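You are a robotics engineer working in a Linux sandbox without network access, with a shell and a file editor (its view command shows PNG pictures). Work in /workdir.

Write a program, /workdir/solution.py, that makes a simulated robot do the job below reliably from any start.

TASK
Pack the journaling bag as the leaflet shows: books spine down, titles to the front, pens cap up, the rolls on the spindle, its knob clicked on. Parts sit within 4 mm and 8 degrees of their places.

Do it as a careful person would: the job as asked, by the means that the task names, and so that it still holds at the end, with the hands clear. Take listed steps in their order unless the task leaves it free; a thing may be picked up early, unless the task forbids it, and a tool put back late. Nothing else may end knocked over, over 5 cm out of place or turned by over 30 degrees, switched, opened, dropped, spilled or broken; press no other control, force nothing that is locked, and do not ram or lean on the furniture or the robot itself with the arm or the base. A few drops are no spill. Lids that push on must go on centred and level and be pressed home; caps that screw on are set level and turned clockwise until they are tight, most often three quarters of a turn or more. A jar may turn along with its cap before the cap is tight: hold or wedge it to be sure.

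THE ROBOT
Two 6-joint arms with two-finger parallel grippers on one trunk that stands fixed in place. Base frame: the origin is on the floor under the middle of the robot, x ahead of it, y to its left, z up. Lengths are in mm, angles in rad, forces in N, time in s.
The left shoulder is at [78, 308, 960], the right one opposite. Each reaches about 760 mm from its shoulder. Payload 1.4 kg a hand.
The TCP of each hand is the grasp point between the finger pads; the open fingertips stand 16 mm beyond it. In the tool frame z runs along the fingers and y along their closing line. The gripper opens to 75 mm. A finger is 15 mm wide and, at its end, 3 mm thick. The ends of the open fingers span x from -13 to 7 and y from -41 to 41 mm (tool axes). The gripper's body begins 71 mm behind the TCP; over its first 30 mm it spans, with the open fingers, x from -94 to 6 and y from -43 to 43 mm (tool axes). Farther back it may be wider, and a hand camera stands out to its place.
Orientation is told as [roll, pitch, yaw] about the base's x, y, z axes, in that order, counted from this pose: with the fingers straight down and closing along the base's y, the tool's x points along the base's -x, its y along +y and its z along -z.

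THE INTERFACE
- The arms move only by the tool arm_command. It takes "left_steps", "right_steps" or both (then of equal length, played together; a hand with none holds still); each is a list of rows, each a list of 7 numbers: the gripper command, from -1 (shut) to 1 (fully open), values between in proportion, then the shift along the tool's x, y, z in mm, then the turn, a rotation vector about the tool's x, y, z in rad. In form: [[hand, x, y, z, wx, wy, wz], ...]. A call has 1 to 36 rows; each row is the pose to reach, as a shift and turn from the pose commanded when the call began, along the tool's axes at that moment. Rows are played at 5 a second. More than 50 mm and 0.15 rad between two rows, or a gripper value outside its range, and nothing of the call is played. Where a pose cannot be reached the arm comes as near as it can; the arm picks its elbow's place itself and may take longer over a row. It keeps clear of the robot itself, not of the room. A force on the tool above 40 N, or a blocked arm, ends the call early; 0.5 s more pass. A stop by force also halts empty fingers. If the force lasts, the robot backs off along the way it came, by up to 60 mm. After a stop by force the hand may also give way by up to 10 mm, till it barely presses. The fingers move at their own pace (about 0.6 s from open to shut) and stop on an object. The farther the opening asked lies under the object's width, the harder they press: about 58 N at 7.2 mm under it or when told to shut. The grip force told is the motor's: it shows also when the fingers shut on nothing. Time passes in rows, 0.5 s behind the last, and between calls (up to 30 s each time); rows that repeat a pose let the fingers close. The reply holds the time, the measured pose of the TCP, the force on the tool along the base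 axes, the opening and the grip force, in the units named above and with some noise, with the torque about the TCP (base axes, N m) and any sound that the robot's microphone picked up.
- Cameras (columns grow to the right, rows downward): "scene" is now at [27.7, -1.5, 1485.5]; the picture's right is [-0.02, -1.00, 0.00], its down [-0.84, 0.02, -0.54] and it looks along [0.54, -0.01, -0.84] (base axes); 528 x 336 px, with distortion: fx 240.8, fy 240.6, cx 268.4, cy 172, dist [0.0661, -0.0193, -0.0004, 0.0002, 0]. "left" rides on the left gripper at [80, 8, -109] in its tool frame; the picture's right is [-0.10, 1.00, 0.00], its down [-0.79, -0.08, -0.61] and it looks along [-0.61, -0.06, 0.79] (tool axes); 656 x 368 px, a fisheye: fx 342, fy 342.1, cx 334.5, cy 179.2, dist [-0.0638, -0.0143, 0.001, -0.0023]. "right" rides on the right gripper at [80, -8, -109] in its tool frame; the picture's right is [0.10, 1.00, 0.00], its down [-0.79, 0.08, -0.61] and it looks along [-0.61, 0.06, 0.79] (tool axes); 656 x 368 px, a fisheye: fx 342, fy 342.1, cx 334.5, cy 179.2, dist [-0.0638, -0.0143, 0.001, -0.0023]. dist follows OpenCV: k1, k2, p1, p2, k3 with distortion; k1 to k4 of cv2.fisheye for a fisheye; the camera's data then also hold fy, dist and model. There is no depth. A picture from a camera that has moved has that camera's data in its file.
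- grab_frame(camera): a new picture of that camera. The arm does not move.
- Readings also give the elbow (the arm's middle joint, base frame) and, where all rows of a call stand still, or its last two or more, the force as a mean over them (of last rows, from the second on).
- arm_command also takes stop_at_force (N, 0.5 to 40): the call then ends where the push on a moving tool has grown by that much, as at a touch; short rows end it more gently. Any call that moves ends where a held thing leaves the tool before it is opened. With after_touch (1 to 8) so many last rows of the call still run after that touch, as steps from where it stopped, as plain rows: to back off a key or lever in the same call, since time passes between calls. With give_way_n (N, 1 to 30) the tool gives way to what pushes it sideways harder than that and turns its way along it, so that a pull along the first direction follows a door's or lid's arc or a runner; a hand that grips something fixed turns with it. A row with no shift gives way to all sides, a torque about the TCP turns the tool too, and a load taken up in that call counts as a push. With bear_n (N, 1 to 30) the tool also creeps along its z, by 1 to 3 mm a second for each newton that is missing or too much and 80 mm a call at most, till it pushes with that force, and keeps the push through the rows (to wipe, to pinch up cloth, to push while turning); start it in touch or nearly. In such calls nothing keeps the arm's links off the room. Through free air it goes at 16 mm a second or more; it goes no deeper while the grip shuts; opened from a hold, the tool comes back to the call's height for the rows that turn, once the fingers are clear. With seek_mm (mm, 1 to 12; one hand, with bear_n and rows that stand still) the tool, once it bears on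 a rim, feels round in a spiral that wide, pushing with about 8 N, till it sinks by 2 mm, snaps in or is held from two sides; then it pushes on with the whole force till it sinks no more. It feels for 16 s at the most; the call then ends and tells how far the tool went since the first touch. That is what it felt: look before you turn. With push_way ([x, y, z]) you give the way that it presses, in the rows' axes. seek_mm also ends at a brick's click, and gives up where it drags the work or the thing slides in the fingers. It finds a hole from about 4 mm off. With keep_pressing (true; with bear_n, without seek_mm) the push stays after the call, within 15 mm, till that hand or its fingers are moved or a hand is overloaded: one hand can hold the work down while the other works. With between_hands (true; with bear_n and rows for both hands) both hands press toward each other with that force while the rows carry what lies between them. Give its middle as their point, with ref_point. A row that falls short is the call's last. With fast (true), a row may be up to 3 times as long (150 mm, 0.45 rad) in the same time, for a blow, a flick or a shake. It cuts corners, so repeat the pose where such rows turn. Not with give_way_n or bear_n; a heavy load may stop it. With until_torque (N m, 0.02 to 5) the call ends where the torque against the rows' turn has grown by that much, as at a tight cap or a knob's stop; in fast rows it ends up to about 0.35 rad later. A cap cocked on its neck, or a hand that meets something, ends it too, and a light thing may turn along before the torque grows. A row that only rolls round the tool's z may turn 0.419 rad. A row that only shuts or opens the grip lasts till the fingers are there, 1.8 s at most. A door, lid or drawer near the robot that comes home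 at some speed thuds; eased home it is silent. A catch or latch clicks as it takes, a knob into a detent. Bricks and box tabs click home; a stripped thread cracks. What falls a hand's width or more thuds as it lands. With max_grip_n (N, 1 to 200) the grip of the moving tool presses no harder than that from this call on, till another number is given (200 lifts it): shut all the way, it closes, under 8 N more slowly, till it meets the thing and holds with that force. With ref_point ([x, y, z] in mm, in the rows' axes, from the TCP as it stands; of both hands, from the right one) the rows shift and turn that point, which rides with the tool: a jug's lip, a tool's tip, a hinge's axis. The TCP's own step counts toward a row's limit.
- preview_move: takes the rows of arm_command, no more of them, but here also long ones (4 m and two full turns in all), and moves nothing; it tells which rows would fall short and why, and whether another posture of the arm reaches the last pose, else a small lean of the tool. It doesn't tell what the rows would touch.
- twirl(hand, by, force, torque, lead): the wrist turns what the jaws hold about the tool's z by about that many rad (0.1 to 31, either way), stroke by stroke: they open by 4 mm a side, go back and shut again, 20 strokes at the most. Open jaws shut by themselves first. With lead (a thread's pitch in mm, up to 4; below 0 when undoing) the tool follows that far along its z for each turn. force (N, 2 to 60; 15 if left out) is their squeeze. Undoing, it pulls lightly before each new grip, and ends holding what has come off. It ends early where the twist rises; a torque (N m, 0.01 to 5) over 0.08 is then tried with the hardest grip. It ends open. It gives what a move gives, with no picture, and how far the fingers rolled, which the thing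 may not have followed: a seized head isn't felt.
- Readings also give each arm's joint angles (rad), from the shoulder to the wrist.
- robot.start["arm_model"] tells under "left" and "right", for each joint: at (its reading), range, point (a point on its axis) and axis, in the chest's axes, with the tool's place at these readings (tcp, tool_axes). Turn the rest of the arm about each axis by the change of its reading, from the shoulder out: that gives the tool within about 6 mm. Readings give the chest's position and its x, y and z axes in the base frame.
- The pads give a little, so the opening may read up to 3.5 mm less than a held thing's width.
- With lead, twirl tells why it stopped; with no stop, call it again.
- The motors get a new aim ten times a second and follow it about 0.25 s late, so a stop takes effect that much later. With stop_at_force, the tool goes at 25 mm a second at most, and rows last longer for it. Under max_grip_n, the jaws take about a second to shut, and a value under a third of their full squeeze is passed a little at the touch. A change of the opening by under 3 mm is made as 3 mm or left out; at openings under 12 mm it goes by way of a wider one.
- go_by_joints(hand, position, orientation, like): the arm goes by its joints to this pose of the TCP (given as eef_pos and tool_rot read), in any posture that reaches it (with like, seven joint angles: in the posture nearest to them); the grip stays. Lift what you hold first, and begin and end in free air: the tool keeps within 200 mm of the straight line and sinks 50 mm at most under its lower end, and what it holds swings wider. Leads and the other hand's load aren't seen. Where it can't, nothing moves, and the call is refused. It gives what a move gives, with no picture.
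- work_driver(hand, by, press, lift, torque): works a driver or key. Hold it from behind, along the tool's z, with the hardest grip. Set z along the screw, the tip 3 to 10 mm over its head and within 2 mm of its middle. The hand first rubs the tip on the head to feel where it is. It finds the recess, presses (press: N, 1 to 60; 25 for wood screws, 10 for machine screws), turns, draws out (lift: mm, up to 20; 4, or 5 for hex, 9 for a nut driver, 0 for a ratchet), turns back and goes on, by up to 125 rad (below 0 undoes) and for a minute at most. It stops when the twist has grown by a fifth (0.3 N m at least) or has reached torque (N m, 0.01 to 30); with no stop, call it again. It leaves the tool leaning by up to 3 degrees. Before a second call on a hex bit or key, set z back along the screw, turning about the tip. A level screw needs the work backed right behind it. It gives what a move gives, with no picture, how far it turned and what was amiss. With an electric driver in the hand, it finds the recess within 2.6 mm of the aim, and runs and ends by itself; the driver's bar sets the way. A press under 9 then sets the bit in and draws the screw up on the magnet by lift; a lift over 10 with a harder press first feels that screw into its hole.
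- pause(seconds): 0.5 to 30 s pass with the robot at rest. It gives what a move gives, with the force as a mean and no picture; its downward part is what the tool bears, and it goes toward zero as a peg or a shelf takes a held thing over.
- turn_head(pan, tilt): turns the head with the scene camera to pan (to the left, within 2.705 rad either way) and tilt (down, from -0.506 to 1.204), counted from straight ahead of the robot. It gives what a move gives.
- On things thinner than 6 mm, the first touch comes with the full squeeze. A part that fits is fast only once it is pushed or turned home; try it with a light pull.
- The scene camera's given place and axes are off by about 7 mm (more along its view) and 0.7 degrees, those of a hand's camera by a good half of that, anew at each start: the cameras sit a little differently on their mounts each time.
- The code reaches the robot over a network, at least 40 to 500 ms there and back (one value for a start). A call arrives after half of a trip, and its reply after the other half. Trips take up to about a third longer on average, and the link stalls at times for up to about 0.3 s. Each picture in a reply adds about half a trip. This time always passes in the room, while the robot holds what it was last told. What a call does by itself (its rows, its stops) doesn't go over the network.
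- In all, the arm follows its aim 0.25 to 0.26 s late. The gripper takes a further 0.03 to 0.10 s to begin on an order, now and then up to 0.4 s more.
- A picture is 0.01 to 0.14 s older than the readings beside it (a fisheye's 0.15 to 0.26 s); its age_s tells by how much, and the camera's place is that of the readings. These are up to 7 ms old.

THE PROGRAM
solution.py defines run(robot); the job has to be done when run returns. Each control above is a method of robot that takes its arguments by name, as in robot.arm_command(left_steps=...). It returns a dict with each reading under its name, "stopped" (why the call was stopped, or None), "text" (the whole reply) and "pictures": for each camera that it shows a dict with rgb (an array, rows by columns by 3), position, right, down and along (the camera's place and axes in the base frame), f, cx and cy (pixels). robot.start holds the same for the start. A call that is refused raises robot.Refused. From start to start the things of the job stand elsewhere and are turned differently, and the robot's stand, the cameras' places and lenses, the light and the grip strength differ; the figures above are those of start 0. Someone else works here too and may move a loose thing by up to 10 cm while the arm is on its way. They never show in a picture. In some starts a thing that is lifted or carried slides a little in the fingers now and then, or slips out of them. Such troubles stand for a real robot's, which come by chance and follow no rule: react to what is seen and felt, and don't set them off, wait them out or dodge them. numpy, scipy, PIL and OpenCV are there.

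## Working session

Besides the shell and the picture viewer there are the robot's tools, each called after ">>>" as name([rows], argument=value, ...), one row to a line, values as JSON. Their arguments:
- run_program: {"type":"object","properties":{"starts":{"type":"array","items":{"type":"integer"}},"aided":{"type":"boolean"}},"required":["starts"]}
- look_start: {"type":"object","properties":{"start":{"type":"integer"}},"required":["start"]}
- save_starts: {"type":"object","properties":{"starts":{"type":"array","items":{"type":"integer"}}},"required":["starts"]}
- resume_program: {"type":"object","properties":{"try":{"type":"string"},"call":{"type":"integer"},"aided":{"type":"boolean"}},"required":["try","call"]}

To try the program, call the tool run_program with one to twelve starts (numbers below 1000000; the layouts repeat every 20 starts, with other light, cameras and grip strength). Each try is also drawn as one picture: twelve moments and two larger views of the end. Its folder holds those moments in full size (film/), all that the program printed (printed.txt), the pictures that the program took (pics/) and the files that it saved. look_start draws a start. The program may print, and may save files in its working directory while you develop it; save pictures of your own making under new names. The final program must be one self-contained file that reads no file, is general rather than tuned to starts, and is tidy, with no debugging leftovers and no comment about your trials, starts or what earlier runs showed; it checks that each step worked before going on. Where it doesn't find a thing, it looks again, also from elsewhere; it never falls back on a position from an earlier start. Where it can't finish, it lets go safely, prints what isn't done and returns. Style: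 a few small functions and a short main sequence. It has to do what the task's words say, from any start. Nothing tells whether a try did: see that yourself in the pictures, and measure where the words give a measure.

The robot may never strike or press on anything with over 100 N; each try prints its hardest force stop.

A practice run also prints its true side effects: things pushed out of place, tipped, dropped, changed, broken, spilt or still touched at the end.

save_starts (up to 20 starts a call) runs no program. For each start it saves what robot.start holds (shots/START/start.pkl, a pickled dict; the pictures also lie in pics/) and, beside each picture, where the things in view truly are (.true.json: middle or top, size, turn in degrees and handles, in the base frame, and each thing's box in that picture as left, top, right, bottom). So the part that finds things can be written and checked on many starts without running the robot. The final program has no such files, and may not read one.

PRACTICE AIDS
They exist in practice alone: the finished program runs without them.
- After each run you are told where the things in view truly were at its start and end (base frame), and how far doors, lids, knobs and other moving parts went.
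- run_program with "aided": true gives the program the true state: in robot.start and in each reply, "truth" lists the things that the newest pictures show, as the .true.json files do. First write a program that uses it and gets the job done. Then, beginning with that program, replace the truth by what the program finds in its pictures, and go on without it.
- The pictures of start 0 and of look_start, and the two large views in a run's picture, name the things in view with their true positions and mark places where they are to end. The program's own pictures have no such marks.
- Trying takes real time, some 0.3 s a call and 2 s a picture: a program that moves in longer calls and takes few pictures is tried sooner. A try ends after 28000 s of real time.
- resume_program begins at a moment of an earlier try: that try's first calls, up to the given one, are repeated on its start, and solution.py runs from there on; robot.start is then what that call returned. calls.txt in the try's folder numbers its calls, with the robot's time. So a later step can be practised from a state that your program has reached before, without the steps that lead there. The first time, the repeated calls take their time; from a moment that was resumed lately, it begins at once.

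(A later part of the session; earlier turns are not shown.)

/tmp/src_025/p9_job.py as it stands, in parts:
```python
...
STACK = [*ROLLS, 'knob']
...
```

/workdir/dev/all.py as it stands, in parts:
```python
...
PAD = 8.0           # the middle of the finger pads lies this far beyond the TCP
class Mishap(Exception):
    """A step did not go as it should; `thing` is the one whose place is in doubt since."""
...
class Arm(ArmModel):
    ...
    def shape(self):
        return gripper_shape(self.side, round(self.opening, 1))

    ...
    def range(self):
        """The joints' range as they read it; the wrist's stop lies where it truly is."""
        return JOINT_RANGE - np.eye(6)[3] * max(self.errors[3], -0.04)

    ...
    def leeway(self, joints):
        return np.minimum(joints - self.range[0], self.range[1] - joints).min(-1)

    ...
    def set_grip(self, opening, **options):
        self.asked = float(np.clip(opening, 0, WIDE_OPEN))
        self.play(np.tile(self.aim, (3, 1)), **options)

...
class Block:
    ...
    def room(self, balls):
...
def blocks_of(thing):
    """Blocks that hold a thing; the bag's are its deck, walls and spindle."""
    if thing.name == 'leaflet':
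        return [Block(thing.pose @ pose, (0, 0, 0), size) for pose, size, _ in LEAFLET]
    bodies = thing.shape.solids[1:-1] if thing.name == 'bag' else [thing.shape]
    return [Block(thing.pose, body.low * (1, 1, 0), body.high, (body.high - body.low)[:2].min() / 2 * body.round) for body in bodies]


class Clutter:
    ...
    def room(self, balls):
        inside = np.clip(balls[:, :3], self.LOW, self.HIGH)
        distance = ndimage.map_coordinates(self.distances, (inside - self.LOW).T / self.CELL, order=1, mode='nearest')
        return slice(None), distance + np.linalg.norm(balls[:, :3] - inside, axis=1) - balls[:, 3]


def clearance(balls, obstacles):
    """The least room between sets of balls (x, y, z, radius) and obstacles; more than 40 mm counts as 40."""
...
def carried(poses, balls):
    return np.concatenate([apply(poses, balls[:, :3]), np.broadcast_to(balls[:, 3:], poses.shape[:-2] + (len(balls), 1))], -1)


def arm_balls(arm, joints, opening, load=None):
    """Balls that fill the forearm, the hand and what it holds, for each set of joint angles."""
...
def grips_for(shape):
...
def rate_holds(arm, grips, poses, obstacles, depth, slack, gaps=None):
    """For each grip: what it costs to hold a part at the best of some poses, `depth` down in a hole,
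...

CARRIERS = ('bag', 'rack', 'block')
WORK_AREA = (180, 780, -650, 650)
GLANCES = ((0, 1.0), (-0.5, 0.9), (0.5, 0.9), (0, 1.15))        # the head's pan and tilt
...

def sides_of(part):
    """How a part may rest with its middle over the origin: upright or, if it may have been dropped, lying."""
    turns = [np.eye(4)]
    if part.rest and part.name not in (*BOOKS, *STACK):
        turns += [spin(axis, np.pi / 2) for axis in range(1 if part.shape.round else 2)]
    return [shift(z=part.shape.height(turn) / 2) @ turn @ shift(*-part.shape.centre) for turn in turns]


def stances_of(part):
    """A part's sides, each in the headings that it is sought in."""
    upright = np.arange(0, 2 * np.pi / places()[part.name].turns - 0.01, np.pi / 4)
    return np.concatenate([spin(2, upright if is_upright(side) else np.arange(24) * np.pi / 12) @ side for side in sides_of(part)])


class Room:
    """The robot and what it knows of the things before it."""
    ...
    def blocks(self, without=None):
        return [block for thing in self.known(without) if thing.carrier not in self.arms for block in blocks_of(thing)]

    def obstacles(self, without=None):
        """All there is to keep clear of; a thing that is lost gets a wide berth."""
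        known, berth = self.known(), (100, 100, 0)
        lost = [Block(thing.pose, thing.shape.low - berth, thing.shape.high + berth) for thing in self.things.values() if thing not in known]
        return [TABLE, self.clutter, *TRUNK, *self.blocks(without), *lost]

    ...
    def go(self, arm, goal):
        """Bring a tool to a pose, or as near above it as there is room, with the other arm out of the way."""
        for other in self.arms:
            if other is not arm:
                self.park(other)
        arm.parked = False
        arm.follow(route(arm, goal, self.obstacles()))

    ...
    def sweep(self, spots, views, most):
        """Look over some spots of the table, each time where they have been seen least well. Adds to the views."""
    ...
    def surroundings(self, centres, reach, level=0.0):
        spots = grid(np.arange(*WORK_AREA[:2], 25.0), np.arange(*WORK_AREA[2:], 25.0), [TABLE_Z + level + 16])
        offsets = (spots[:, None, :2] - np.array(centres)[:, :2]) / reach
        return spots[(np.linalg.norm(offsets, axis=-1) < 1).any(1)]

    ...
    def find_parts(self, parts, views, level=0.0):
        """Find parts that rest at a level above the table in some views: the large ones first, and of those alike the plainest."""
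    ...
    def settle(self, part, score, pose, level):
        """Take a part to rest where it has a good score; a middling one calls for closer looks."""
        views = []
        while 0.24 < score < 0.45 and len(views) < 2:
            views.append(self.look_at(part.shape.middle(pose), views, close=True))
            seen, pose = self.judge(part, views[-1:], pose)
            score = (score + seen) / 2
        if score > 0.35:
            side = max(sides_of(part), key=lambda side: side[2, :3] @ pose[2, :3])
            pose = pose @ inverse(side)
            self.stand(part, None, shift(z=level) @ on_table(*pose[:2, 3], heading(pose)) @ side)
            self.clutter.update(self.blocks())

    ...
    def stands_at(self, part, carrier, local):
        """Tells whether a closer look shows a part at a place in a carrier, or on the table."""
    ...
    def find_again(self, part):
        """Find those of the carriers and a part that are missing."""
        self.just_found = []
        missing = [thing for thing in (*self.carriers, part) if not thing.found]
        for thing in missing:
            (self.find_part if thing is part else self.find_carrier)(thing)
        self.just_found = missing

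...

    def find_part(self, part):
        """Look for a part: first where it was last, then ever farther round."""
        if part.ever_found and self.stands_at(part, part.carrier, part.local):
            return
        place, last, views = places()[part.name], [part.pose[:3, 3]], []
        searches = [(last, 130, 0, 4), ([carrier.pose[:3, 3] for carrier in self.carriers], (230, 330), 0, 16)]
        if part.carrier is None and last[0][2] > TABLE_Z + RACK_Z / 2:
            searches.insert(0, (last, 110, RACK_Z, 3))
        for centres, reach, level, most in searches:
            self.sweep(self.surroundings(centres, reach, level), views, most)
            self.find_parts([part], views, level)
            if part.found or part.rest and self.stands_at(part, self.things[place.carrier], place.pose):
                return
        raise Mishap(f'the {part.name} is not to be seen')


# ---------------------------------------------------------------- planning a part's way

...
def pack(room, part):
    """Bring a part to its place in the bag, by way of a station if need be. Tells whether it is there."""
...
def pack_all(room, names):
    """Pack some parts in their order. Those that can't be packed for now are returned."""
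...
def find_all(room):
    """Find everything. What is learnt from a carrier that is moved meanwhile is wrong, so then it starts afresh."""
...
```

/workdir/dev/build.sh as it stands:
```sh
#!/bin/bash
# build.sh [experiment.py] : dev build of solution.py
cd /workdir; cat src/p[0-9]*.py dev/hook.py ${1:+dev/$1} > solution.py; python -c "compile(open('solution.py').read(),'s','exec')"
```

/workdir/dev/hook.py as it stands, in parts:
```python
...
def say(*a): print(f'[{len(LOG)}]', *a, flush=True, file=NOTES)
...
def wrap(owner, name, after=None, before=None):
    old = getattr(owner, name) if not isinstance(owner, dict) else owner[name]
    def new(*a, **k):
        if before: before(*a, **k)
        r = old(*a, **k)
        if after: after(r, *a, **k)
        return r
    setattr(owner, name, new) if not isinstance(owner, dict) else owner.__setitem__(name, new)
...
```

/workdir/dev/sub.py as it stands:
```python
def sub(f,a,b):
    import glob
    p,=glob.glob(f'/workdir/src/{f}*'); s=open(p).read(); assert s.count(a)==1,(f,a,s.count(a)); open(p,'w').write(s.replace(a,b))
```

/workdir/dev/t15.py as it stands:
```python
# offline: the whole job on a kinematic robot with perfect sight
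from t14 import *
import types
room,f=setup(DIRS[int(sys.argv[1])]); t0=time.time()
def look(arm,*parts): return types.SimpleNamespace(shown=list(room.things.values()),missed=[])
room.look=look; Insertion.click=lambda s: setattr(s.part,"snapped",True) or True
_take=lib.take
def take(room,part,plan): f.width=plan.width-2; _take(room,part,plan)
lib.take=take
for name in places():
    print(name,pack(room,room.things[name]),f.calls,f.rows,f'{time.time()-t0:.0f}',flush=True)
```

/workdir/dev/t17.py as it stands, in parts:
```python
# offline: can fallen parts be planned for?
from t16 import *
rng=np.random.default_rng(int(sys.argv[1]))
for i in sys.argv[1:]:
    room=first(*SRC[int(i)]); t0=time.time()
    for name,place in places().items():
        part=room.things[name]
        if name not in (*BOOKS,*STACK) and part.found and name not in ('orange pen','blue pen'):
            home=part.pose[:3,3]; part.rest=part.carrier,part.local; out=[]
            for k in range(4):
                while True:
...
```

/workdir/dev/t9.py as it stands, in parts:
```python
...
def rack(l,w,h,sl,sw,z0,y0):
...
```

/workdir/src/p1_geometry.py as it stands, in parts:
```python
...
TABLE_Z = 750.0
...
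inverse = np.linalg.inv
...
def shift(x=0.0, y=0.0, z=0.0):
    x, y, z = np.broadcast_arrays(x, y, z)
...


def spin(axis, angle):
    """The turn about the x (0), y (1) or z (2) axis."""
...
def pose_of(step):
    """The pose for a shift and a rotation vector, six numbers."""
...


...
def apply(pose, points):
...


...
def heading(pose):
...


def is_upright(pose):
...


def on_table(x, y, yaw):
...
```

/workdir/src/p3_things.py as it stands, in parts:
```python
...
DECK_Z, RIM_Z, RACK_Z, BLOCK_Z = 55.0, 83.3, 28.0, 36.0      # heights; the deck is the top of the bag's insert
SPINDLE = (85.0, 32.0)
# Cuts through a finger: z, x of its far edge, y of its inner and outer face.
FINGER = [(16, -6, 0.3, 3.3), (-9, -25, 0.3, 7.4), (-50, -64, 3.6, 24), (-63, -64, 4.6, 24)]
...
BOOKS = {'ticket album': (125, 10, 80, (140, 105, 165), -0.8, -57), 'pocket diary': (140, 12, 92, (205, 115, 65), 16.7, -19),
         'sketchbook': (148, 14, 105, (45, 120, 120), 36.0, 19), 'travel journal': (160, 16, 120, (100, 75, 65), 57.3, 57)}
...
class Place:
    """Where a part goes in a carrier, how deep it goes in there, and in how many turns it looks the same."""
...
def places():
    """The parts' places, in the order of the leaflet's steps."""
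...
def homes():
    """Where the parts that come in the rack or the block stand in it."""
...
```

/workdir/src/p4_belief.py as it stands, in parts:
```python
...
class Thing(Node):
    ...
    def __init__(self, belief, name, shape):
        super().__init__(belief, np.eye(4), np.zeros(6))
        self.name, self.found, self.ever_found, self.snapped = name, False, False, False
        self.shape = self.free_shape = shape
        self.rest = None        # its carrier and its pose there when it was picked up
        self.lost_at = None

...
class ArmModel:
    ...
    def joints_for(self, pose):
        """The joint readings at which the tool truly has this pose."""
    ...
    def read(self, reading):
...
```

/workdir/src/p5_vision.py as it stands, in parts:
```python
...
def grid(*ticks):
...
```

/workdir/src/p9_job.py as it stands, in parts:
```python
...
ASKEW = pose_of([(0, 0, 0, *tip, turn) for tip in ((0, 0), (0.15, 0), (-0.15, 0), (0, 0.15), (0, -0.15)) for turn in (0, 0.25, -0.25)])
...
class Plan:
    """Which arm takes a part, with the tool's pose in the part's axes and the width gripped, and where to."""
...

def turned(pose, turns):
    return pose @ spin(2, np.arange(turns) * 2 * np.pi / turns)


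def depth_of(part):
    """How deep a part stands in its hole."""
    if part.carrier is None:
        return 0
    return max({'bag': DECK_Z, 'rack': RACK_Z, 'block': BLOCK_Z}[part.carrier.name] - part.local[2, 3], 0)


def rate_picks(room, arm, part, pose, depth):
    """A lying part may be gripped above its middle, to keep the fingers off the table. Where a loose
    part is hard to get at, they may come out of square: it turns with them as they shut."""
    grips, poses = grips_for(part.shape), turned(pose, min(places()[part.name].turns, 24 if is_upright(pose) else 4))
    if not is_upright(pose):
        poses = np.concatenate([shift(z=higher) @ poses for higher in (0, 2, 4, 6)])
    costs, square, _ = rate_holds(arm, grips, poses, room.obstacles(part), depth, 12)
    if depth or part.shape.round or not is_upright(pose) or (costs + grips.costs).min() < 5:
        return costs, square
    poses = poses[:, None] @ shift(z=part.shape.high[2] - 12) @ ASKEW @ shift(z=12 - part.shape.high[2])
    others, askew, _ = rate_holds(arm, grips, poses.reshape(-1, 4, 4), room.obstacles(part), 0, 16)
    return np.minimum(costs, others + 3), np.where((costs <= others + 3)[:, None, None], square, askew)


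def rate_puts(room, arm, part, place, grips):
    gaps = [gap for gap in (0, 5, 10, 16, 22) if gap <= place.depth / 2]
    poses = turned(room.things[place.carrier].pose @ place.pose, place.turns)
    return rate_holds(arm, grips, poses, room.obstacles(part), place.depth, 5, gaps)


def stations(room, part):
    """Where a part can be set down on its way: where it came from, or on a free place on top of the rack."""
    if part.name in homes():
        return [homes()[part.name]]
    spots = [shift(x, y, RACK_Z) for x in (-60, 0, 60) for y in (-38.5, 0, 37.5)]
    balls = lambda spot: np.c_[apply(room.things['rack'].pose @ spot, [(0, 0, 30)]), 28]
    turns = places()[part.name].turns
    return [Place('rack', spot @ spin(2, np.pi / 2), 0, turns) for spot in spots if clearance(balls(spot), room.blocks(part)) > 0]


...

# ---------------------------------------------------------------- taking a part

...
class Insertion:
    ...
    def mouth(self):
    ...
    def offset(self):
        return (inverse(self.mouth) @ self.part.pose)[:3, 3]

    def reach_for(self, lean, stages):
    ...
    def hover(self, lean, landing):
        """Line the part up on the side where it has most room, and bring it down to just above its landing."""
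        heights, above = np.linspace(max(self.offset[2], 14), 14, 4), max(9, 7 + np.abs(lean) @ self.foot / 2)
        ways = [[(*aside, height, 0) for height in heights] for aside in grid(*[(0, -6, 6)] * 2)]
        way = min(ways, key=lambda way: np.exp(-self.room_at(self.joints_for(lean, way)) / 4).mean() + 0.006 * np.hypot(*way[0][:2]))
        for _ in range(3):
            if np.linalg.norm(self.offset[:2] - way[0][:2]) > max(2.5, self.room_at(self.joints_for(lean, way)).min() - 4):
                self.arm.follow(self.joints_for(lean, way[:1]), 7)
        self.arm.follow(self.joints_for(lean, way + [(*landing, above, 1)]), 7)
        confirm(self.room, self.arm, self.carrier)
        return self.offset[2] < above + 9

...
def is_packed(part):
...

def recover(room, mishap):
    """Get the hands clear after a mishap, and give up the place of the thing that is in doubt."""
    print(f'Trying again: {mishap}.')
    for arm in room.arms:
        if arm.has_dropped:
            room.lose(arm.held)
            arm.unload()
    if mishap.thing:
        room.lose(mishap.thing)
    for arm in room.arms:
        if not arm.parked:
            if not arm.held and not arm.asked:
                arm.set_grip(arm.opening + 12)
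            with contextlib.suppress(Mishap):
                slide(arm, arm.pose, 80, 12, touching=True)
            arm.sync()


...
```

```bash
cd /workdir/dev; export OMP_NUM_THREADS=1 OPENBLAS_NUM_THREADS=1
cat > /tmp/f4.py <<'EOF'
from sub import sub
import re
def between(f,a,b,new):
    import glob
    p,=glob.glob(f'/workdir/src/{f}*'); s=open(p).read(); i=s.index(a); j=s.index(b,i) if b else len(s); open(p,'w').write(s[:i]+new+s[j:])
sub('p3','''SPINDLE = (85.0, 32.0)
''','''TOPS = {'bag': DECK_Z, 'rack': RACK_Z, 'block': BLOCK_Z}
SPINDLE = (85.0, 32.0)
''')
sub('p4','self.lost_at = None','self.lost_at = np.zeros(3)')
sub('p8','''CARRIERS = ('bag', 'rack', 'block')
''','''CARRIERS = tuple(TOPS)
''')
between('p8','def sides_of(part):','def stances_of','''def sides_of(part):
    """How a part may rest with its middle over the origin: upright or, if it may have been dropped, lying with its foot toward x."""
    turns = [np.eye(4)]
    if part.rest and part.name not in (*BOOKS, *STACK):
        turns += [spin(1, -np.pi / 2) @ spin(2, roll) for roll in (np.pi / 2, 0)[:1 if part.shape.round else 2]]
    return [shift(z=part.shape.height(turn) / 2) @ turn @ shift(*-part.shape.centre) for turn in turns]


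def side_at(part, pose):
    return max(sides_of(part), key=lambda side: abs(side[2, :3] @ pose[2, :3]))


''')
sub('p8','''            side = max(sides_of(part), key=lambda side: side[2, :3] @ pose[2, :3])
''','''            side = side_at(part, pose)
''')
between('p8','    def find_part(self, part):',None,'''    def find_part(self, part):
        """Look for a part: in its place if it was lost there, where it stood last, on the carriers near by, and ever farther round."""
        place, last, views = places()[part.name], np.array([part.pose[:3, 3], part.lost_at]), []
        bag, below = self.things[place.carrier], np.c_[last[:, :2], [(TABLE_Z, 0)] * 2]
        if np.linalg.norm((bag.pose @ place.pose)[:2, 3] - part.lost_at[:2]) < 50 and self.stands_at(part, bag, place.pose):
            return
        if part.ever_found and self.stands_at(part, part.carrier, part.local):
            return
        searches = [(last, 110, TOPS[carrier.name], 3) for carrier in self.carriers if clearance(below, blocks_of(carrier)) < 15]
        searches += [(last, 130, 0, 4), ([carrier.pose[:3, 3] for carrier in self.carriers], (230, 330), 0, 16)]
        for centres, reach, level, most in searches:
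            self.sweep(self.surroundings(centres, reach, level), views, most)
            self.find_parts([part], views, level)
            if part.found:
                return
        raise Mishap(f'the {part.name} is not to be seen')
''')
between('p9','def turned(pose, turns):','# ---------------------------------------------------------------- taking a part','''def turned(pose, turns):
    """The poses in which a part looks the same; one that lies is not rolled by less than a quarter turn."""
    turns = turns if is_upright(pose) else min(turns, 4)
    return pose @ spin(2, np.arange(turns) * 2 * np.pi / turns)


def depth_of(part):
    """How deep a part stands in its hole."""
    return 0 if part.carrier is None else max(TOPS[part.carrier.name] - part.local[2, 3], 0)


def overhang(shape, pose):
    """How far above its middle a lying part has to be gripped for the fingers to stay off the table."""
    return 0 if is_upright(pose) else max(PAD + 1.5 - shape.height(pose) / 2, 0)


def rate_picks(room, arm, part, pose, depth):
    """Where a loose part is hard to get at, the fingers may come out of square: it turns with them as they shut."""
    grips, poses = grips_for(part.shape), shift(z=overhang(part.shape, pose)) @ turned(pose, places()[part.name].turns)
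    costs, square, _ = rate_holds(arm, grips, poses, room.obstacles(part), depth, 12)
    if depth or part.shape.round or not is_upright(pose) or (costs + grips.costs).min() < 5:
        return costs, square
    poses = poses[:, None] @ shift(z=part.shape.high[2] - 12) @ ASKEW @ shift(z=12 - part.shape.high[2])
    others, askew, _ = rate_holds(arm, grips, poses.reshape(-1, 4, 4), room.obstacles(part), 0, 16)
    return np.minimum(costs, others + 3), np.where((costs <= others + 3)[:, None, None], square, askew)


def rate_puts(room, arm, part, place, grips):
    pose = room.things[place.carrier].pose @ place.pose
    gaps = sorted({gap for gap in (0, 5, 10, 16, 22) if gap <= place.depth / 2} | {overhang(part.shape, pose)})
    return rate_holds(arm, grips, turned(pose, place.turns), room.obstacles(part), place.depth, 5, gaps)


def stations(room, part):
    """Where a part can be stood on its way: where it came from, or on a free place on top of the rack."""
    if part.name in homes():
        return [homes()[part.name]]
    spots = [shift(x, y, RACK_Z) for x in (-60, 0, 60) for y in (-38.5, 0, 37.5)]
    balls = lambda spot: np.c_[apply(room.things['rack'].pose @ spot, [(0, 0, 30)]), 28]
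    turns = places()[part.name].turns
    return [Place('rack', spot @ spin(2, np.pi / 2), 0, turns) for spot in spots if clearance(balls(spot), room.blocks(part)) > 0]


def berths(room, part):
    """The nearest free places on the table where a fallen part can be laid with its foot away from an arm, to be gripped at a slant."""
    if is_upright(part.pose):
        return []
    side, turn, out = grid([-1, 1], np.radians(np.arange(-60, 61, 20)), [260, 330]).T
    spots, half = shift(60, -300 * side, TABLE_Z) @ spin(2, turn) @ shift(out), part.shape.centre[2]
    balls = carried(spots, np.array([(half, 0, 15, 25), (0, 0, 15, 25), (-half, 0, 15, 35), (-half - 40, 0, 70, 45)]))
    spots = spots[(clearance(balls, room.obstacles(part)[1:]) > 0) & (spots[:, 0, 3] > 270)]
    spots = spots[np.argsort(np.linalg.norm((spots - part.pose)[:, :2, 3], axis=1))[:6]]
    return [Place('bag', inverse(room.things['bag'].pose) @ spot @ side_at(part, part.pose), 0, places()[part.name].turns) for spot in spots]


def plan_move(room, part, place):
    """The next move of a part: straight to its place, or to a station if that makes the way much easier."""
    grips = grips_for(part.shape)
    ways = [(arm, place, rate_puts(room, arm, part, place, grips)[0]) for arm in room.arms]

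    def plan_from(pose, depth):
        picks, plans = {arm: rate_picks(room, arm, part, pose, depth) for arm in room.arms}, []
        for arm, target, costs in ways:
            costs = costs + grips.costs + picks[arm][0]
            best = costs.argmin()
            plans.append(Plan(costs[best], arm, inverse(pose) @ picks[arm][1][best] @ grips.poses[best], grips.widths[best], target))
        return min(plans, key=lambda plan: plan.cost)

    direct = plan_from(part.pose, depth_of(part))
    if direct.cost < 7 or depth_of(part):
        return direct
    for station in stations(room, part) + berths(room, part):
        onward = plan_from(room.things[station.carrier].pose @ station.pose, station.depth).cost + 3
        ways += [(arm, station, rate_puts(room, arm, part, station, grips)[0] + onward) for arm in room.arms if onward < direct.cost]
    return plan_from(part.pose, 0)


''')
p='/workdir/src/p9_job.py'; s=open(p).read()
s=s.replace('self.offset[2]','self.height').replace('self.offset[:2]','self.offset')
open(p,'w').write(s)
sub('p9','''        return (inverse(self.mouth) @ self.part.pose)[:3, 3]
''','''        """Where the part's foot is across the mouth."""
        return (inverse(self.mouth) @ self.part.pose)[:2, 3]

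    @property
    def height(self):
        return (self.part.pose - self.mouth)[2, 3]
''')
sub('p9','''            recover(room, mishap)
    return is_packed(part)''','''            recover(room, mishap)
            if failures > 3 and not part.found:
                break
    return is_packed(part)''')
EOF
PYTHONPATH=. python /tmp/f4.py; grep -n "offset" ../src/p9_job.py
(timeout 280 python t17.py 0 5 > /tmp/a.txt 2>&1 &  timeout 280 python t17.py 14 18 > /tmp/b.txt 2>&1; wait); cat /tmp/a.txt /tmp/b.txt
```

```text
214:    def offset(self):
253:            if np.linalg.norm(self.offset - way[0][:2]) > max(2.5, self.room_at(self.joints_for(lean, way)).min() - 4):
279:            way = unit(-self.offset)
300:            if not self.part.snapped and not self.arm.slipped and np.linalg.norm(self.offset) < 6:
0 eraser   r  14> t82 at[ 356. -377.] | r  15> t90 at[ 263. -377.] | r  99> t90 at[ 339. -390.] | r   6  t75 at[ 345. -396.] 4s
0 correcti r  12> t68 at[ 347. -130.] | l   5  t75 at[ 386. -145.] | l   6  t75 at[363. -76.] | l   7  t82 at[ 346. -131.] 8s
0 peg stam r  67> t60 at[ 686. -517.] | r 116> t90 at[ 603. -508.] | r3365126275> t82 at[ 695. -335.] | r32664577> t75 at[ 651. -498.] 38s
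0 ink pad  r  71> t75 at[ 656. -518.] | r4510> t75 at[ 632. -531.] | r  52> t75 at[ 518. -492.] | r 140> t90 at[ 552. -480.] 53s
0 paste st r   5  t45 at[ 315. -265.] | r  11> t68 at[ 319. -383.] | r   5  t60 at[ 461. -500.] | r   4  t60 at[ 454. -481.] 60s
0 ruler    l inf  t90 at[ 650. -367.] | l inf  t90 at[ 625. -251.] | r11965> t90 at[ 282. -382.] | r   6  t75 at[ 326. -320.] 67s
0 red pen  r8704108  t90 at[ 514. -506.] | r  13> t82 at[ 602. -490.] | r 214  t60 at[ 691. -213.] | r   8  t82 at[ 426. -479.] 83s
0 green pe r   6  t75 at[ 366. -626.] | r  41  t52 at[ 553. -516.] | r  10  t75 at[ 366. -484.] | r  18> t90 at[ 618. -530.] 96s
0 purple p r  63  t90 at[ 439. -515.] | r  10  t82 at[ 435. -503.] | r   7  t75 at[ 276. -559.] | r15601> t90 at[ 450. -498.] 111s
5 eraser   l16032497  t82 at[ 245. -140.] | l 560  t75 at[ 246. -118.] | l195398> t90 at[ 261. -162.] | l 388  t75 at[242. -67.] 3s
5 correcti l18689> t90 at[242. -20.] | r  49> t60 at[ 234. -268.] | l 105> t90 at[ 271. -190.] | r8575539> t53 at[ 259. -162.] 14s
5 peg stam r2767491  t82 at[ 234. -378.] | r124057  t60 at[ 324. -417.] | r 208> t75 at[ 242. -371.] | r   9> t75 at[ 267. -427.] 38s
5 ink pad  r 133> t68 at[ 478. -263.] | l39752> t30 at[ 583. -217.] | r2767101> t38 at[ 658. -226.] | r 367> t68 at[ 471. -214.] 50s
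5 paste st r 196> t60 at[ 243. -456.] | r 127> t60 at[ 403. -444.] | r714022> t82 at[ 261. -325.] | r  43> t45 at[ 304. -408.] 61s
5 ruler    r 443  t82 at[ 534. -352.] | r 120  t68 at[ 477. -401.] | r 437  t75 at[ 513. -133.] | l54137344> t53 at[ 641. -121.] 66s
5 red pen  r  65  t90 at[ 276. -394.] | r  93  t60 at[ 523. -309.] | r 128> t68 at[ 455. -330.] | r   6  t75 at[ 446. -385.] 77s
5 green pe r  72  t82 at[ 235. -326.] | r  11  t82 at[ 281. -383.] | r 438> t82 at[ 387. -418.] | r  46> t75 at[ 537. -388.] 89s
5 purple p r 132> t75 at[ 543. -406.] | r 112> t68 at[ 489. -197.] | r   9> t60 at[ 493. -389.] | r  52  t45 at[ 438. -449.] 102s
14 eraser   l   5  t75 at[357. -46.] | r 365> t90 at[ 305. -198.] | r  14> t52 at[ 415. -200.] | r   5  t75 at[ 356. -246.] 4s
14 correcti l260300> t52 at[687. -32.] | r  81> t45 at[619. -33.] | r 132> t60 at[ 662. -112.] | r27160> t60 at[668.   6.] 19s
14 peg stam r  61  t60 at[ 455. -402.] | r  65  t75 at[ 490. -439.] | r   5  t75 at[ 348. -338.] | r  13> t45 at[ 459. -393.] 45s
14 ink pad  r  19> t60 at[ 645. -198.] | r 160> t82 at[ 631. -203.] | r 119> t45 at[ 708. -304.] | r  33> t75 at[ 626. -315.] 62s
14 paste st r  13> t75 at[ 350. -286.] | r  13> t82 at[ 269. -240.] | r   6  t45 at[ 579. -390.] | r  14> t60 at[ 464. -448.] 73s
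14 ruler    r  62> t68 at[ 599. -360.] | r  60> t90 at[ 667. -312.] | r  44  t75 at[ 325. -325.] | r  51> t82 at[ 608. -300.] 79s
14 red pen  r 220  t90 at[ 567. -296.] | r  16> t82 at[ 554. -398.] | r  22  t75 at[ 680. -388.] | r  60  t90 at[ 527. -403.] 93s
14 green pe r  40  t68 at[ 303. -399.] | r   6  t68 at[ 591. -463.] | r   7  t60 at[ 562. -407.] | r 105  t68 at[ 520. -385.] 105s
14 purple p r  30> t90 at[ 590. -276.] | r  29> t75 at[ 616. -345.] | r 103> t90 at[ 580. -502.] | r  31> t90 at[ 599. -178.] 119s
18 eraser   r  51> t90 at[ 367. -213.] | r  38  t52 at[ 313. -212.] | r18689> t90 at[ 252. -233.] | r   5  t75 at[ 290. -261.] 5s
18 correcti r   5  t75 at[408. -43.] | l   5  t75 at[373.  70.] | l   6> t45 at[408. -57.] | r   5  t75 at[372. -53.] 11s
18 peg stam r   5  t75 at[ 289. -432.] | r   6> t45 at[ 389. -375.] | r   3  t8 at[ 255. -543.] | r   5  t75 at[ 319. -470.] 26s
18 ink pad  r18692> t90 at[ 261. -370.] | r  15> t68 at[ 377. -240.] | l   7> t45 at[ 315. -226.] | r  19> t90 at[ 311. -218.] 48s
18 paste st r  66  t82 at[ 383. -398.] | r  11> t53 at[ 383. -281.] | r   4  t60 at[ 235. -234.] | r  68> t90 at[ 633. -377.] 60s
18 ruler    r   8  t82 at[ 259. -267.] | r 211> t90 at[ 595. -332.] | r   6  t75 at[ 311. -312.] | r 106> t82 at[593. -84.] 64s
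18 red pen  l   2  t45 at[ 313. -352.] | r  18  t52 at[ 695. -272.] | r  61> t90 at[ 712. -171.] | r  30> t90 at[ 578. -385.] 75s
18 green pe r  10  t82 at[ 381. -317.] | r   4  t45 at[ 380. -232.] | r   4  t45 at[ 333. -451.] | r  15> t82 at[ 394. -405.] 85s
18 purple p r  30> t90 at[ 585. -228.] | r  61  t90 at[ 499. -442.] | r   4  t45 at[ 552. -419.] | r   3  t45 at[ 497. -400.] 95s
```

```bash
cd /workdir/dev; export OMP_NUM_THREADS=1 OPENBLAS_NUM_THREADS=1
cat > e12.py <<'EOF'

T_START = time.time()
def overtime(*a):
    if time.time() - T_START > 1750: print('TIME CAP'); raise TimeoutError
wrap(globals(), 'recover', None, overtime)
wrap(Room, 'look_at', None, lambda *a, **k: overtime())
DICE = np.random.default_rng(3)
def topple(room, part):
    for _ in range(3):
        try:
            room.find_again(part); plan = plan_move(room, part, places()[part.name]); reach(room, part, plan); take(room, part, plan); break
        except Mishap as m: recover(room, m)
    arm = plan.arm; home = part.pose[:3, 3]
    for _ in range(300):
        pose = on_table(*(home[:2] + DICE.normal(size=2) * 70), heading(part.pose)) @ shift(z=45) @ pose_of([0, 0, 0, *DICE.normal(size=2) * 0.3, 0])
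        q = arm.joints_for(pose @ inverse(part.local))
        if arm.leeway(q) > 0.05 and 300 < pose[0, 3] < 560 and pose[2, 2] < 0.96 and clearance(np.array([[*pose[:2, 3], 770, 10]]), room.obstacles()[1:]) > 35 and clearance(arm_balls(arm, q, 75, part), room.obstacles()) > 25: break
    room.go(arm, pose @ inverse(part.local)); say('DROP at', part.pose[:3, 3])
    arm.set_grip(70); arm.slipped = True; robot_pause = room.robot.pause(seconds=1)
    recover(room, Mishap('dropped on purpose'))
def experiment(robot):
    room = Room(robot); find_all(room)
    for name in BOOKS: pack(room, room.things[name])
    for name in ('correction roller', 'red pen', 'ink pad', 'eraser', 'paste stick', 'peg stamp', 'orange pen', 'ruler'):
        topple(room, room.things[name]); print(name, pack_all(room, [name]), flush=True)
EOF
./build.sh e12.py; timeout 300 python t15.py 3 | tail -3
```

```text
green pen True 206 2276 27
blue pen True 218 2459 30
purple pen True 230 2605 33
```

>>> run_program(starts=[214,218])

```text
start 214: the program ran to its end; ended at 855 s after 282 calls; force stops 0; side effects: kit pen red on the floor; picture: runs/026_start214/film.png
truly, at the start (base frame, mm): journaling bag middle [488.0, -46.0, 805.0], turned -85.0 degrees; ticket album middle [402.0, 209.0, 796.0], turned -91.0 degrees; pocket diary middle [440.0, 208.0, 802.0], turned -91.0 degrees; sketchbook middle [478.0, 207.0, 808.0], turned -91.0 degrees; travel journal middle [516.0, 207.0, 816.0], turned -91.0 degrees; felt pen middle [487.0, -289.0, 823.0], turned -88.0 degrees; felt pen middle [531.0, -235.0, 823.0], turned -88.0 degrees; felt pen middle [443.0, -342.0, 823.0], turned -88.0 degrees; felt pen middle [533.0, -287.0, 823.0], turned -88.0 degrees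; felt pen middle [489.0, -341.0, 823.0], turned -88.0 degrees; short ruler middle [488.0, -236.0, 831.0], turned -88.0 degrees; paste stick middle [441.0, -290.0, 810.0], turned -88.0 degrees; sleeved eraser middle [393.0, -240.0, 798.0], turned -88.0 degrees; correction roller middle [607.0, -88.0, 786.0], turned -34.0 degrees; peg stamp middle [436.0, -397.0, 780.0], turned 52.0 degrees; small ink pad middle [567.0, -249.0, 777.0], turned 65.0 degrees
truly, at the end (base frame, mm): journaling bag middle [488.0, -46.0, 805.0], turned -85.0 degrees; ticket album middle [484.0, 0.0, 805.0], turned -85.0 degrees; pocket diary middle [500.0, 1.0, 811.0], turned -86.0 degrees; sketchbook middle [520.0, 2.0, 817.0], turned -86.0 degrees; travel journal middle [541.0, 5.0, 825.0], turned -86.0 degrees; felt pen middle [531.0, -235.0, 823.0], turned -88.0 degrees; felt pen middle [443.0, -342.0, 823.0], turned -88.0 degrees; felt pen middle [533.0, -287.0, 823.0], turned -88.0 degrees; felt pen middle [489.0, -341.0, 823.0], turned -88.0 degrees; short ruler middle [488.0, -236.0, 831.0], turned -88.0 degrees; paste stick middle [441.0, -290.0, 810.0], turned -88.0 degrees; sleeved eraser middle [393.0, -240.0, 798.0], turned -88.0 degrees; correction roller middle [576.0, 54.0, 765.0], turned 99.0 degrees; peg stamp middle [436.0, -397.0, 780.0], turned 52.0 degrees; small ink pad middle [567.0, -249.0, 777.0], turned 65.0 degrees; dotted tape roll middle [501.0, 376.0, 757.0], turned 172.0 degrees
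Trying again: the correction roller is not where it was.
Trying again: dropped on purpose.
correction roller ['correction roller']
Trying again: dropped on purpose.
Trying again: the red pen is not to be seen.
TIME CAP
CRASH
end real 1756s cpu 344s rss 397 {'go_by_joints': 6, 'arm_command': 1151, 'turn_head': 3, 'grab_frame': 270, 'pause': 4}

start 218: the program ran to its end; ended at 937 s after 286 calls; force stops 0; side effects: none; picture: runs/026_start218/film.png
truly, at the start (base frame, mm): journaling bag middle [488.0, -56.0, 805.0], turned -90.0 degrees; ticket album middle [427.0, 219.0, 796.0], turned -100.0 degrees; pocket diary middle [465.0, 212.0, 802.0], turned -100.0 degrees; sketchbook middle [502.0, 206.0, 808.0], turned -100.0 degrees; travel journal middle [540.0, 199.0, 816.0], turned -100.0 degrees; felt pen middle [490.0, -295.0, 823.0], turned -90.0 degrees; felt pen middle [536.0, -243.0, 823.0], turned -90.0 degrees; felt pen middle [444.0, -347.0, 823.0], turned -90.0 degrees; felt pen middle [536.0, -295.0, 823.0], turned -90.0 degrees; felt pen middle [490.0, -347.0, 823.0], turned -90.0 degrees; short ruler middle [494.0, -243.0, 831.0], turned -90.0 degrees; paste stick middle [444.0, -295.0, 810.0], turned -90.0 degrees; sleeved eraser middle [398.0, -243.0, 798.0], turned -90.0 degrees; correction roller middle [375.0, -41.0, 786.0], turned 66.0 degrees; peg stamp middle [389.0, -413.0, 780.0], turned -150.0 degrees; small ink pad middle [332.0, -276.0, 777.0], turned -72.0 degrees
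truly, at the end (base frame, mm): journaling bag middle [487.0, -55.0, 805.0], turned -90.0 degrees; ticket album middle [487.0, -9.0, 805.0], turned -90.0 degrees; pocket diary middle [504.0, -11.0, 811.0], turned -90.0 degrees; sketchbook middle [523.0, -9.0, 817.0], turned -90.0 degrees; travel journal middle [545.0, -11.0, 825.0], turned -90.0 degrees; felt pen middle [460.0, 56.0, 827.0], turned 92.0 degrees; felt pen middle [536.0, -243.0, 823.0], turned -90.0 degrees; felt pen middle [444.0, -347.0, 823.0], turned -90.0 degrees; felt pen middle [536.0, -295.0, 823.0], turned -90.0 degrees; felt pen middle [490.0, -347.0, 823.0], turned -90.0 degrees; short ruler middle [496.0, -244.0, 831.0], turned -90.0 degrees; paste stick middle [444.0, -295.0, 810.0], turned -90.0 degrees; sleeved eraser middle [398.0, -243.0, 798.0], turned -90.0 degrees; correction roller middle [433.0, -16.0, 819.0], turned -90.0 degrees; peg stamp middle [389.0, -413.0, 780.0], turned -150.0 degrees; small ink pad middle [362.0, -170.0, 758.0], turned -53.0 degrees
Trying again: dropped on purpose.
correction roller []
Trying again: dropped on purpose.
red pen []
TIME CAP
CRASH
end real 2060s cpu 419s rss 315 {'go_by_joints': 6, 'arm_command': 1375, 'turn_head': 3, 'grab_frame': 277, 'pause': 7}
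```

```bash
cd /workdir; sed -n '/PACKED travel/,$p' runs/026_start218/notes.txt | cut -c1-170 | grep -v "push\|slide"
```

```text
[124] PACKED travel journal [ 0.7  0.1 -0. ] [-0.2  0.1]
[124] PLAN correction roller left 1.9 w12 [ 2.1 -0.  70.7] [-0.3  0.  -1. ] bag [-40.  -53.8]
[127]   look l bag:0.60/1672/1.9 block:0.59/258/0.5 correc:0.47/274/0.4 leafle:0.50/160/0.7 peg st:0.51/63/0.8
[129]   look l bag:0.60/1914/1.1 block:0.45/100/1.7 correc:0.32>0.40/348/0.7 leafle:0.42>0.50/82/3.1
[132]   look l bag:0.59/1752/0.7 block:0.41>0.49/206/2.3 correc:0.42/274/1.5 leafle:0.38>0.50/102/2.8
[132] taken 11.2 [-0.6 -0.  -1.3 -0.   0.6  0. ]
[133] DROP at [357.4 -84.  795.1]
[135] MISHAP dropped on purpose
[137] ===== correction roller
[139]   look l bag:0.58/2298/3.3 rack:0.54/144/0.6 block:0.45>0.49/112/1.8 correc:0.05>0.14/230/21.9 ink pa:0.53/155/1.0
[141]   look l bag:0.59/2527/1.6 rack:0.54/344/1.1 block:0.58/172/0.3 correc:0.07>0.13/236/31.2 cream :0.65/169/0.9
[143]   look l bag:0.60/1313/1.3 block:0.59/289/0.4 correc:0.05>0.13/238/38.4 leafle:0.49/370/2.2 peg st:0.50/94/0.7 ink pa:0.51/77/0.1
[145]   look l bag:0.52/248/1.6 block:0.62/569/0.5 leafle:0.55/393/0.9 peg st:0.54/132/1.8 ink pa:0.51/135/0.2
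[147]   look l bag:0.58/1658/1.5 block:0.53/343/0.5 leafle:0.53/269/0.5 peg st:0.45>0.50/69/1.6
[147] MISSING correction roller [381.7 -36.6] 68.0
[149]   look l bag:0.52/61/3.3 rack:0.58/1146/0.3 teal r:0.63/403/0.6 cream :0.51/329/0.5
[151]   look l bag:0.53/1400/1.3 rack:0.71/571/0.8 cream :0.66/97/0.3
[154]   look r bag:0.51/118/1.9 block:0.50/645/1.8 leafle:0.87/300/0.9 peg st:0.62/195/0.5 ink pa:0.69/85/0.4
[157]   look l black :0.51/290/2.6 knob:0.38/121/1.8
[160]   look l bag:0.55/2027/2.0 rack:0.53/285/0.7 block:0.42/257/0.1 leafle:0.52/140/0.5 ink pa:0.69/70/0.1
[162]   look l bag:0.44/305/3.1 rack:0.52/1778/0.9
[165]   look r block:0.36>0.38/218/2.6 leafle:0.67/377/1.2 peg st:0.63/196/0.6
[168]   look l rack:0.66/1071/2.3 teal r:0.66/340/0.2 cream :0.50/169/0.1
[171]   look r bag:0.52/1427/2.2 block:0.61/797/0.8 leafle:0.45>0.87/142/2.7 peg st:0.53/186/0.5 ink pa:0.23>0.35/137/1.4
[171]   appraise 11 40 0.40 [323.3 -56.7]
[173]   look r bag:0.47/1079/2.5 rack:0.48/472/0.5
[173]   appraise 1 40 0.49 [324. -57.]
[175]   look r bag:0.59/1320/2.1 rack:0.49/245/1.2
[175]   appraise 1 40 0.51 [323.6 -55.6]
[175] found correction roller [323.6 -55.6] -10.0
[175] PLAN correction roller right 5.1 w29 [ 0.  -9.7 52.1] [ 0.   1.  -0.3] bag [-40.  -53.8]
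[177]   look r bag:0.64/1706/1.1 correc:0.56/357/1.7
[179]   look r bag:0.57/1213/0.6 correc:0.50/359/0.5
[182]   look r bag:0.58/1535/2.4 correc:0.50/349/4.4
[182] taken 28.8 [ 1.5  0.   0.  -0.1  1.6  0.2]
[182] insertion cost 2.1 gap 10
[184]   look r bag:0.55/404/3.5 rack:0.62/250/1.1 correc:0.42/350/1.1
[186]   look r bag:0.41/1364/0.3 rack:0.57/469/0.5 correc:0.36>0.42/235/4.3
[186]    hover [-2.1 -2.1] [5.5 8. ] xyz [-3.9  0.3 13.4] deg [-7.4  5.6  0.3] F [-0.9 -0.2 -1.1]
[189] ENTER correction roller True
[190] SINK correction roller True xyz [  0.5   1.9 -10.2] deg [ 0.3  0.2 -0.5] F [ 0.7  0.2 -1.6]
[193]   look r bag:0.41/1138/1.3 rack:0.50/374/0.3 correc:0.69/104/0.5
[193] PACKED correction roller [ 0.3  0.  -0. ] [-0.3  0.1]
[193] PLAN red pen right 1.3 w13 [ -3.   -0.8 107.4] [ 0.4  0.1 -0.9] bag [-110.   -27.9]
[195]   look r block:0.51/367/1.7 red pe:0.57/262/0.2 leafle:0.57/378/0.5 peg st:0.59/203/0.6
[197]   look r bag:0.52/86/1.3 block:0.59/747/1.4 red pe:0.57/441/0.6 leafle:0.48/190/0.4 peg st:0.56/189/0.2 ink pa:0.60/97/0.8
[200]   look r bag:0.49/64/0.8 block:0.59/730/0.1 red pe:0.61/426/0.3 leafle:0.47/216/0.2 peg st:0.57/189/0.4 ink pa:0.67/77/0.6
[203]   look r block:0.53/435/0.6 red pe:0.52/375/2.0 leafle:0.60/263/0.2 peg st:0.57/212/0.3
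[203] taken 11.4 [-1.1  0.1 -2.1 -0.2  1.1 -0. ]
[204] DROP at [ 529.7 -316.1  915.8]
[205] TEXT heard: thud
[206] MISHAP dropped on purpose
[208] ===== red pen
[210]   look r bag:0.62/1929/2.4 rack:0.66/421/1.6 block:0.61/412/0.8 red pe:0.09/254/3.3 teal r:0.34>0.51/97/6.3 black :0.50/96/0.9
[212]   look r bag:0.48/899/1.3 rack:0.54/80/0.6 block:0.52/490/0.7 red pe:0.06/227/2.4 black :0.42/94/1.8 ink pa:0.38>0.41/143/0.6
[214]   look r bag:0.50/284/1.8 block:0.47/173/0.8 red pe:0.06/247/4.6 leafle:0.49/596/0.7 peg st:0.57/148/0.5
[216]   look r block:0.52/749/1.0 leafle:0.78/249/0.4 peg st:0.64/142/0.4 ink pa:0.49/100/0.2
[219]   look r bag:0.49/1978/2.2 rack:0.57/378/0.7 block:0.48/836/0.4 leafle:0.69/252/0.4 peg st:0.50/153/0.2 ink pa:0.48/100/0.1
[221]   look r bag:0.50/1376/1.0 block:0.55/886/0.3 leafle:0.73/91/0.5 peg st:0.65/177/0.4 ink pa:0.61/162/0.1
[221]   appraise 3 68 0.26 [ 544.7 -244. ]
[221] MISSING red pen [ 498.8 -288.4] -89.0
[223]   look r bag:0.49/1076/1.0 rack:0.56/165/0.8 block:0.58/556/0.8 leafle:0.82/110/0.6 teal r:0.41>0.51/74/5.6 cream :0.53/77/0.8 black :0.48/88/0.4
[223]   appraise 4 68 0.31 [ 655.  -311.9]
[225]   look r bag:0.48/656/1.6 block:0.47/818/0.6 leafle:0.89/80/0.3 ink pa:0.70/142/0.3
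[225]   appraise 1 68 0.32 [ 658.1 -307.4]
[227]   look r block:0.47/315/2.9 leafle:0.74/425/1.0
[227] MISSING red pen [ 498.7 -288.5] -89.0
[230]   look l bag:0.59/65/2.2 rack:0.59/1084/0.4 teal r:0.59/410/0.2 cream :0.48/329/0.3
[232]   look l bag:0.42/455/1.9 rack:0.60/1649/0.9 teal r:0.63/312/0.3 cream :0.62/263/0.2
[235]   look l bag:0.61/1242/2.5 block:0.56/510/0.2 leafle:0.77/202/0.4 peg st:0.46/114/2.3 ink pa:0.52/141/0.3
[238]   look l black :0.50/287/1.2 knob:0.39/84/1.0
[241]   look l bag:0.57/1950/0.4 rack:0.70/892/1.1 block:0.52/208/0.4 leafle:0.64/194/0.3 peg st:0.59/139/0.2
[245]   look r block:0.50/356/1.9 leafle:0.81/407/1.5 peg st:0.63/192/0.2 ink pa:0.46>0.50/77/1.2
[248]   look l bag:0.46/245/1.9 rack:0.62/1638/1.1 teal r:0.67/127/0.1
[251]   look r bag:0.53/1495/2.0 block:0.62/700/0.3 leafle:0.38>0.81/75/2.9 peg st:0.52/122/0.2 ink pa:0.32>0.35/165/0.8
[254]   look l rack:0.59/781/1.0 teal r:0.56/150/0.2 cream :0.49/259/0.3 black :0.50/269/0.8 knob:0.40/109/0.6
[254]   appraise 13 68 0.27 [ 278.  -202.7]
[254]   appraise 13 68 0.55 [ 500.5 -203.2]
[254] found red pen [ 500.5 -203.2] 90.0
[254] PLAN red pen left 4.0 w13 [ -0.   -8.8 131.7] [ 0.   0.7 -0.7] bag [-110.   -27.9]
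[256]   look l bag:0.34>0.40/999/5.2 block:0.56/790/0.8 red pe:0.48/268/0.3 leafle:0.42>0.55/451/4.8 peg st:0.47/211/0.4 ink pa:0.57/325/0.8
[258]   look l bag:0.10>0.35/546/6.2 block:0.47/301/1.2 red pe:0.42/211/2.1 leafle:0.61/194/0.7 peg st:0.46>0.50/197/1.8 ink pa:0.46>0.52/405/1.5
[261]   look l bag:0.37>0.54/544/1.2 block:0.50/264/0.4 red pe:0.42/183/1.2 leafle:0.60/192/0.6 peg st:0.51/197/0.1 ink pa:0.49/435/0.7
[264]   look l bag:0.45>0.51/591/1.4 block:0.48/342/2.9 red pe:0.58/130/1.5 leafle:0.65/184/0.4 peg st:0.48/202/0.1 ink pa:0.53/410/0.7
[264] taken 11.2 [-1.  -0.1 -0.8 -0.1 -0.1  0.2]
[264] insertion cost 0.0 gap 0
[266]   look l bag:0.17>0.54/1374/9.0 rack:0.35>0.45/130/2.5 red pe:0.46/120/2.9
[268]   look l bag:0.60/1122/1.6 rack:0.38>0.41/208/0.8 red pe:0.54/135/2.1
[268]    hover [-2.1 -2.1] [8. 8.] xyz [-2.8 -3.7  7. ] deg [-8.   8.2 -0.2] F [ 2.8 -0.9  0.4]
[271] ENTER red pen True
[272] SINK red pen True xyz [ -1.2   0.8 -46.1] deg [ 0.1  0.3 -0.2] F [0.2 0.6 2.3]
[275]   look l bag:0.55/1186/1.0 rack:0.42>0.48/153/0.8 red pe:0.47/114/2.5
[275] PACKED red pen [-0.1  0.8  0. ] [-0.  -0.5]
[275] PLAN ink pad right 1.1 w35 [-0.  0. 48.] [ 0. -0. -1.] bag [ 85.8 -53.8]
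[278]   look r bag:0.35/421/0.9 rack:0.51/187/0.8 block:0.57/770/0.5 ink pa:0.47/327/0.5 leafle:0.45>0.63/352/2.6 teal r:0.34/66/4.1 black :0.53/98/0.4 peg st:0.54/289/0.
[280]   look r bag:0.39>0.48/314/3.1 rack:0.57/167/0.0 block:0.60/608/0.6 ink pa:0.49/400/0.2 leafle:0.53/280/0.2 black :0.27>0.34/97/4.7 peg st:0.51/306/0.2
[283]   look r bag:0.34>0.45/384/3.9 rack:0.52/171/0.7 block:0.67/610/0.3 ink pa:0.53/397/1.9 leafle:0.55/323/0.2 black :0.47/94/0.4 peg st:0.53/304/0.2
[283] taken 35.2 [ 3.1  0.1  0.4  0.   1.3 -0.1]
[284] DROP at [ 337.5 -200.4  795.8]
Traceback (most recent call last):
  File "solution.py", line 2194, in run
    try: globals().get('experiment', _run)(spy)
         ~~~~~~~~~~~~~~~~~~~~~~~~~~~~~~~~~^^^^^
  File "solution.py", line 2222, in experiment
    topple(room, room.things[name]); print(name, pack_all(room, [name]), flush=True)
    ~~~~~~^^^^^^^^^^^^^^^^^^^^^^^^^
  File "solution.py", line 2217, in topple
    recover(room, Mishap('dropped on purpose'))
    ~~~~~~~^^^^^^^^^^^^^^^^^^^^^^^^^^^^^^^^^^^^
  File "solution.py", line 2139, in new
    if before: before(*a, **k)
               ~~~~~~^^^^^^^^^
  File "solution.py", line 2201, in overtime
    if time.time() - T_START > 1750: print('TIME CAP'); raise TimeoutError
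                                                        ^^^^^^^^^^^^^^^^^^
TimeoutError
```

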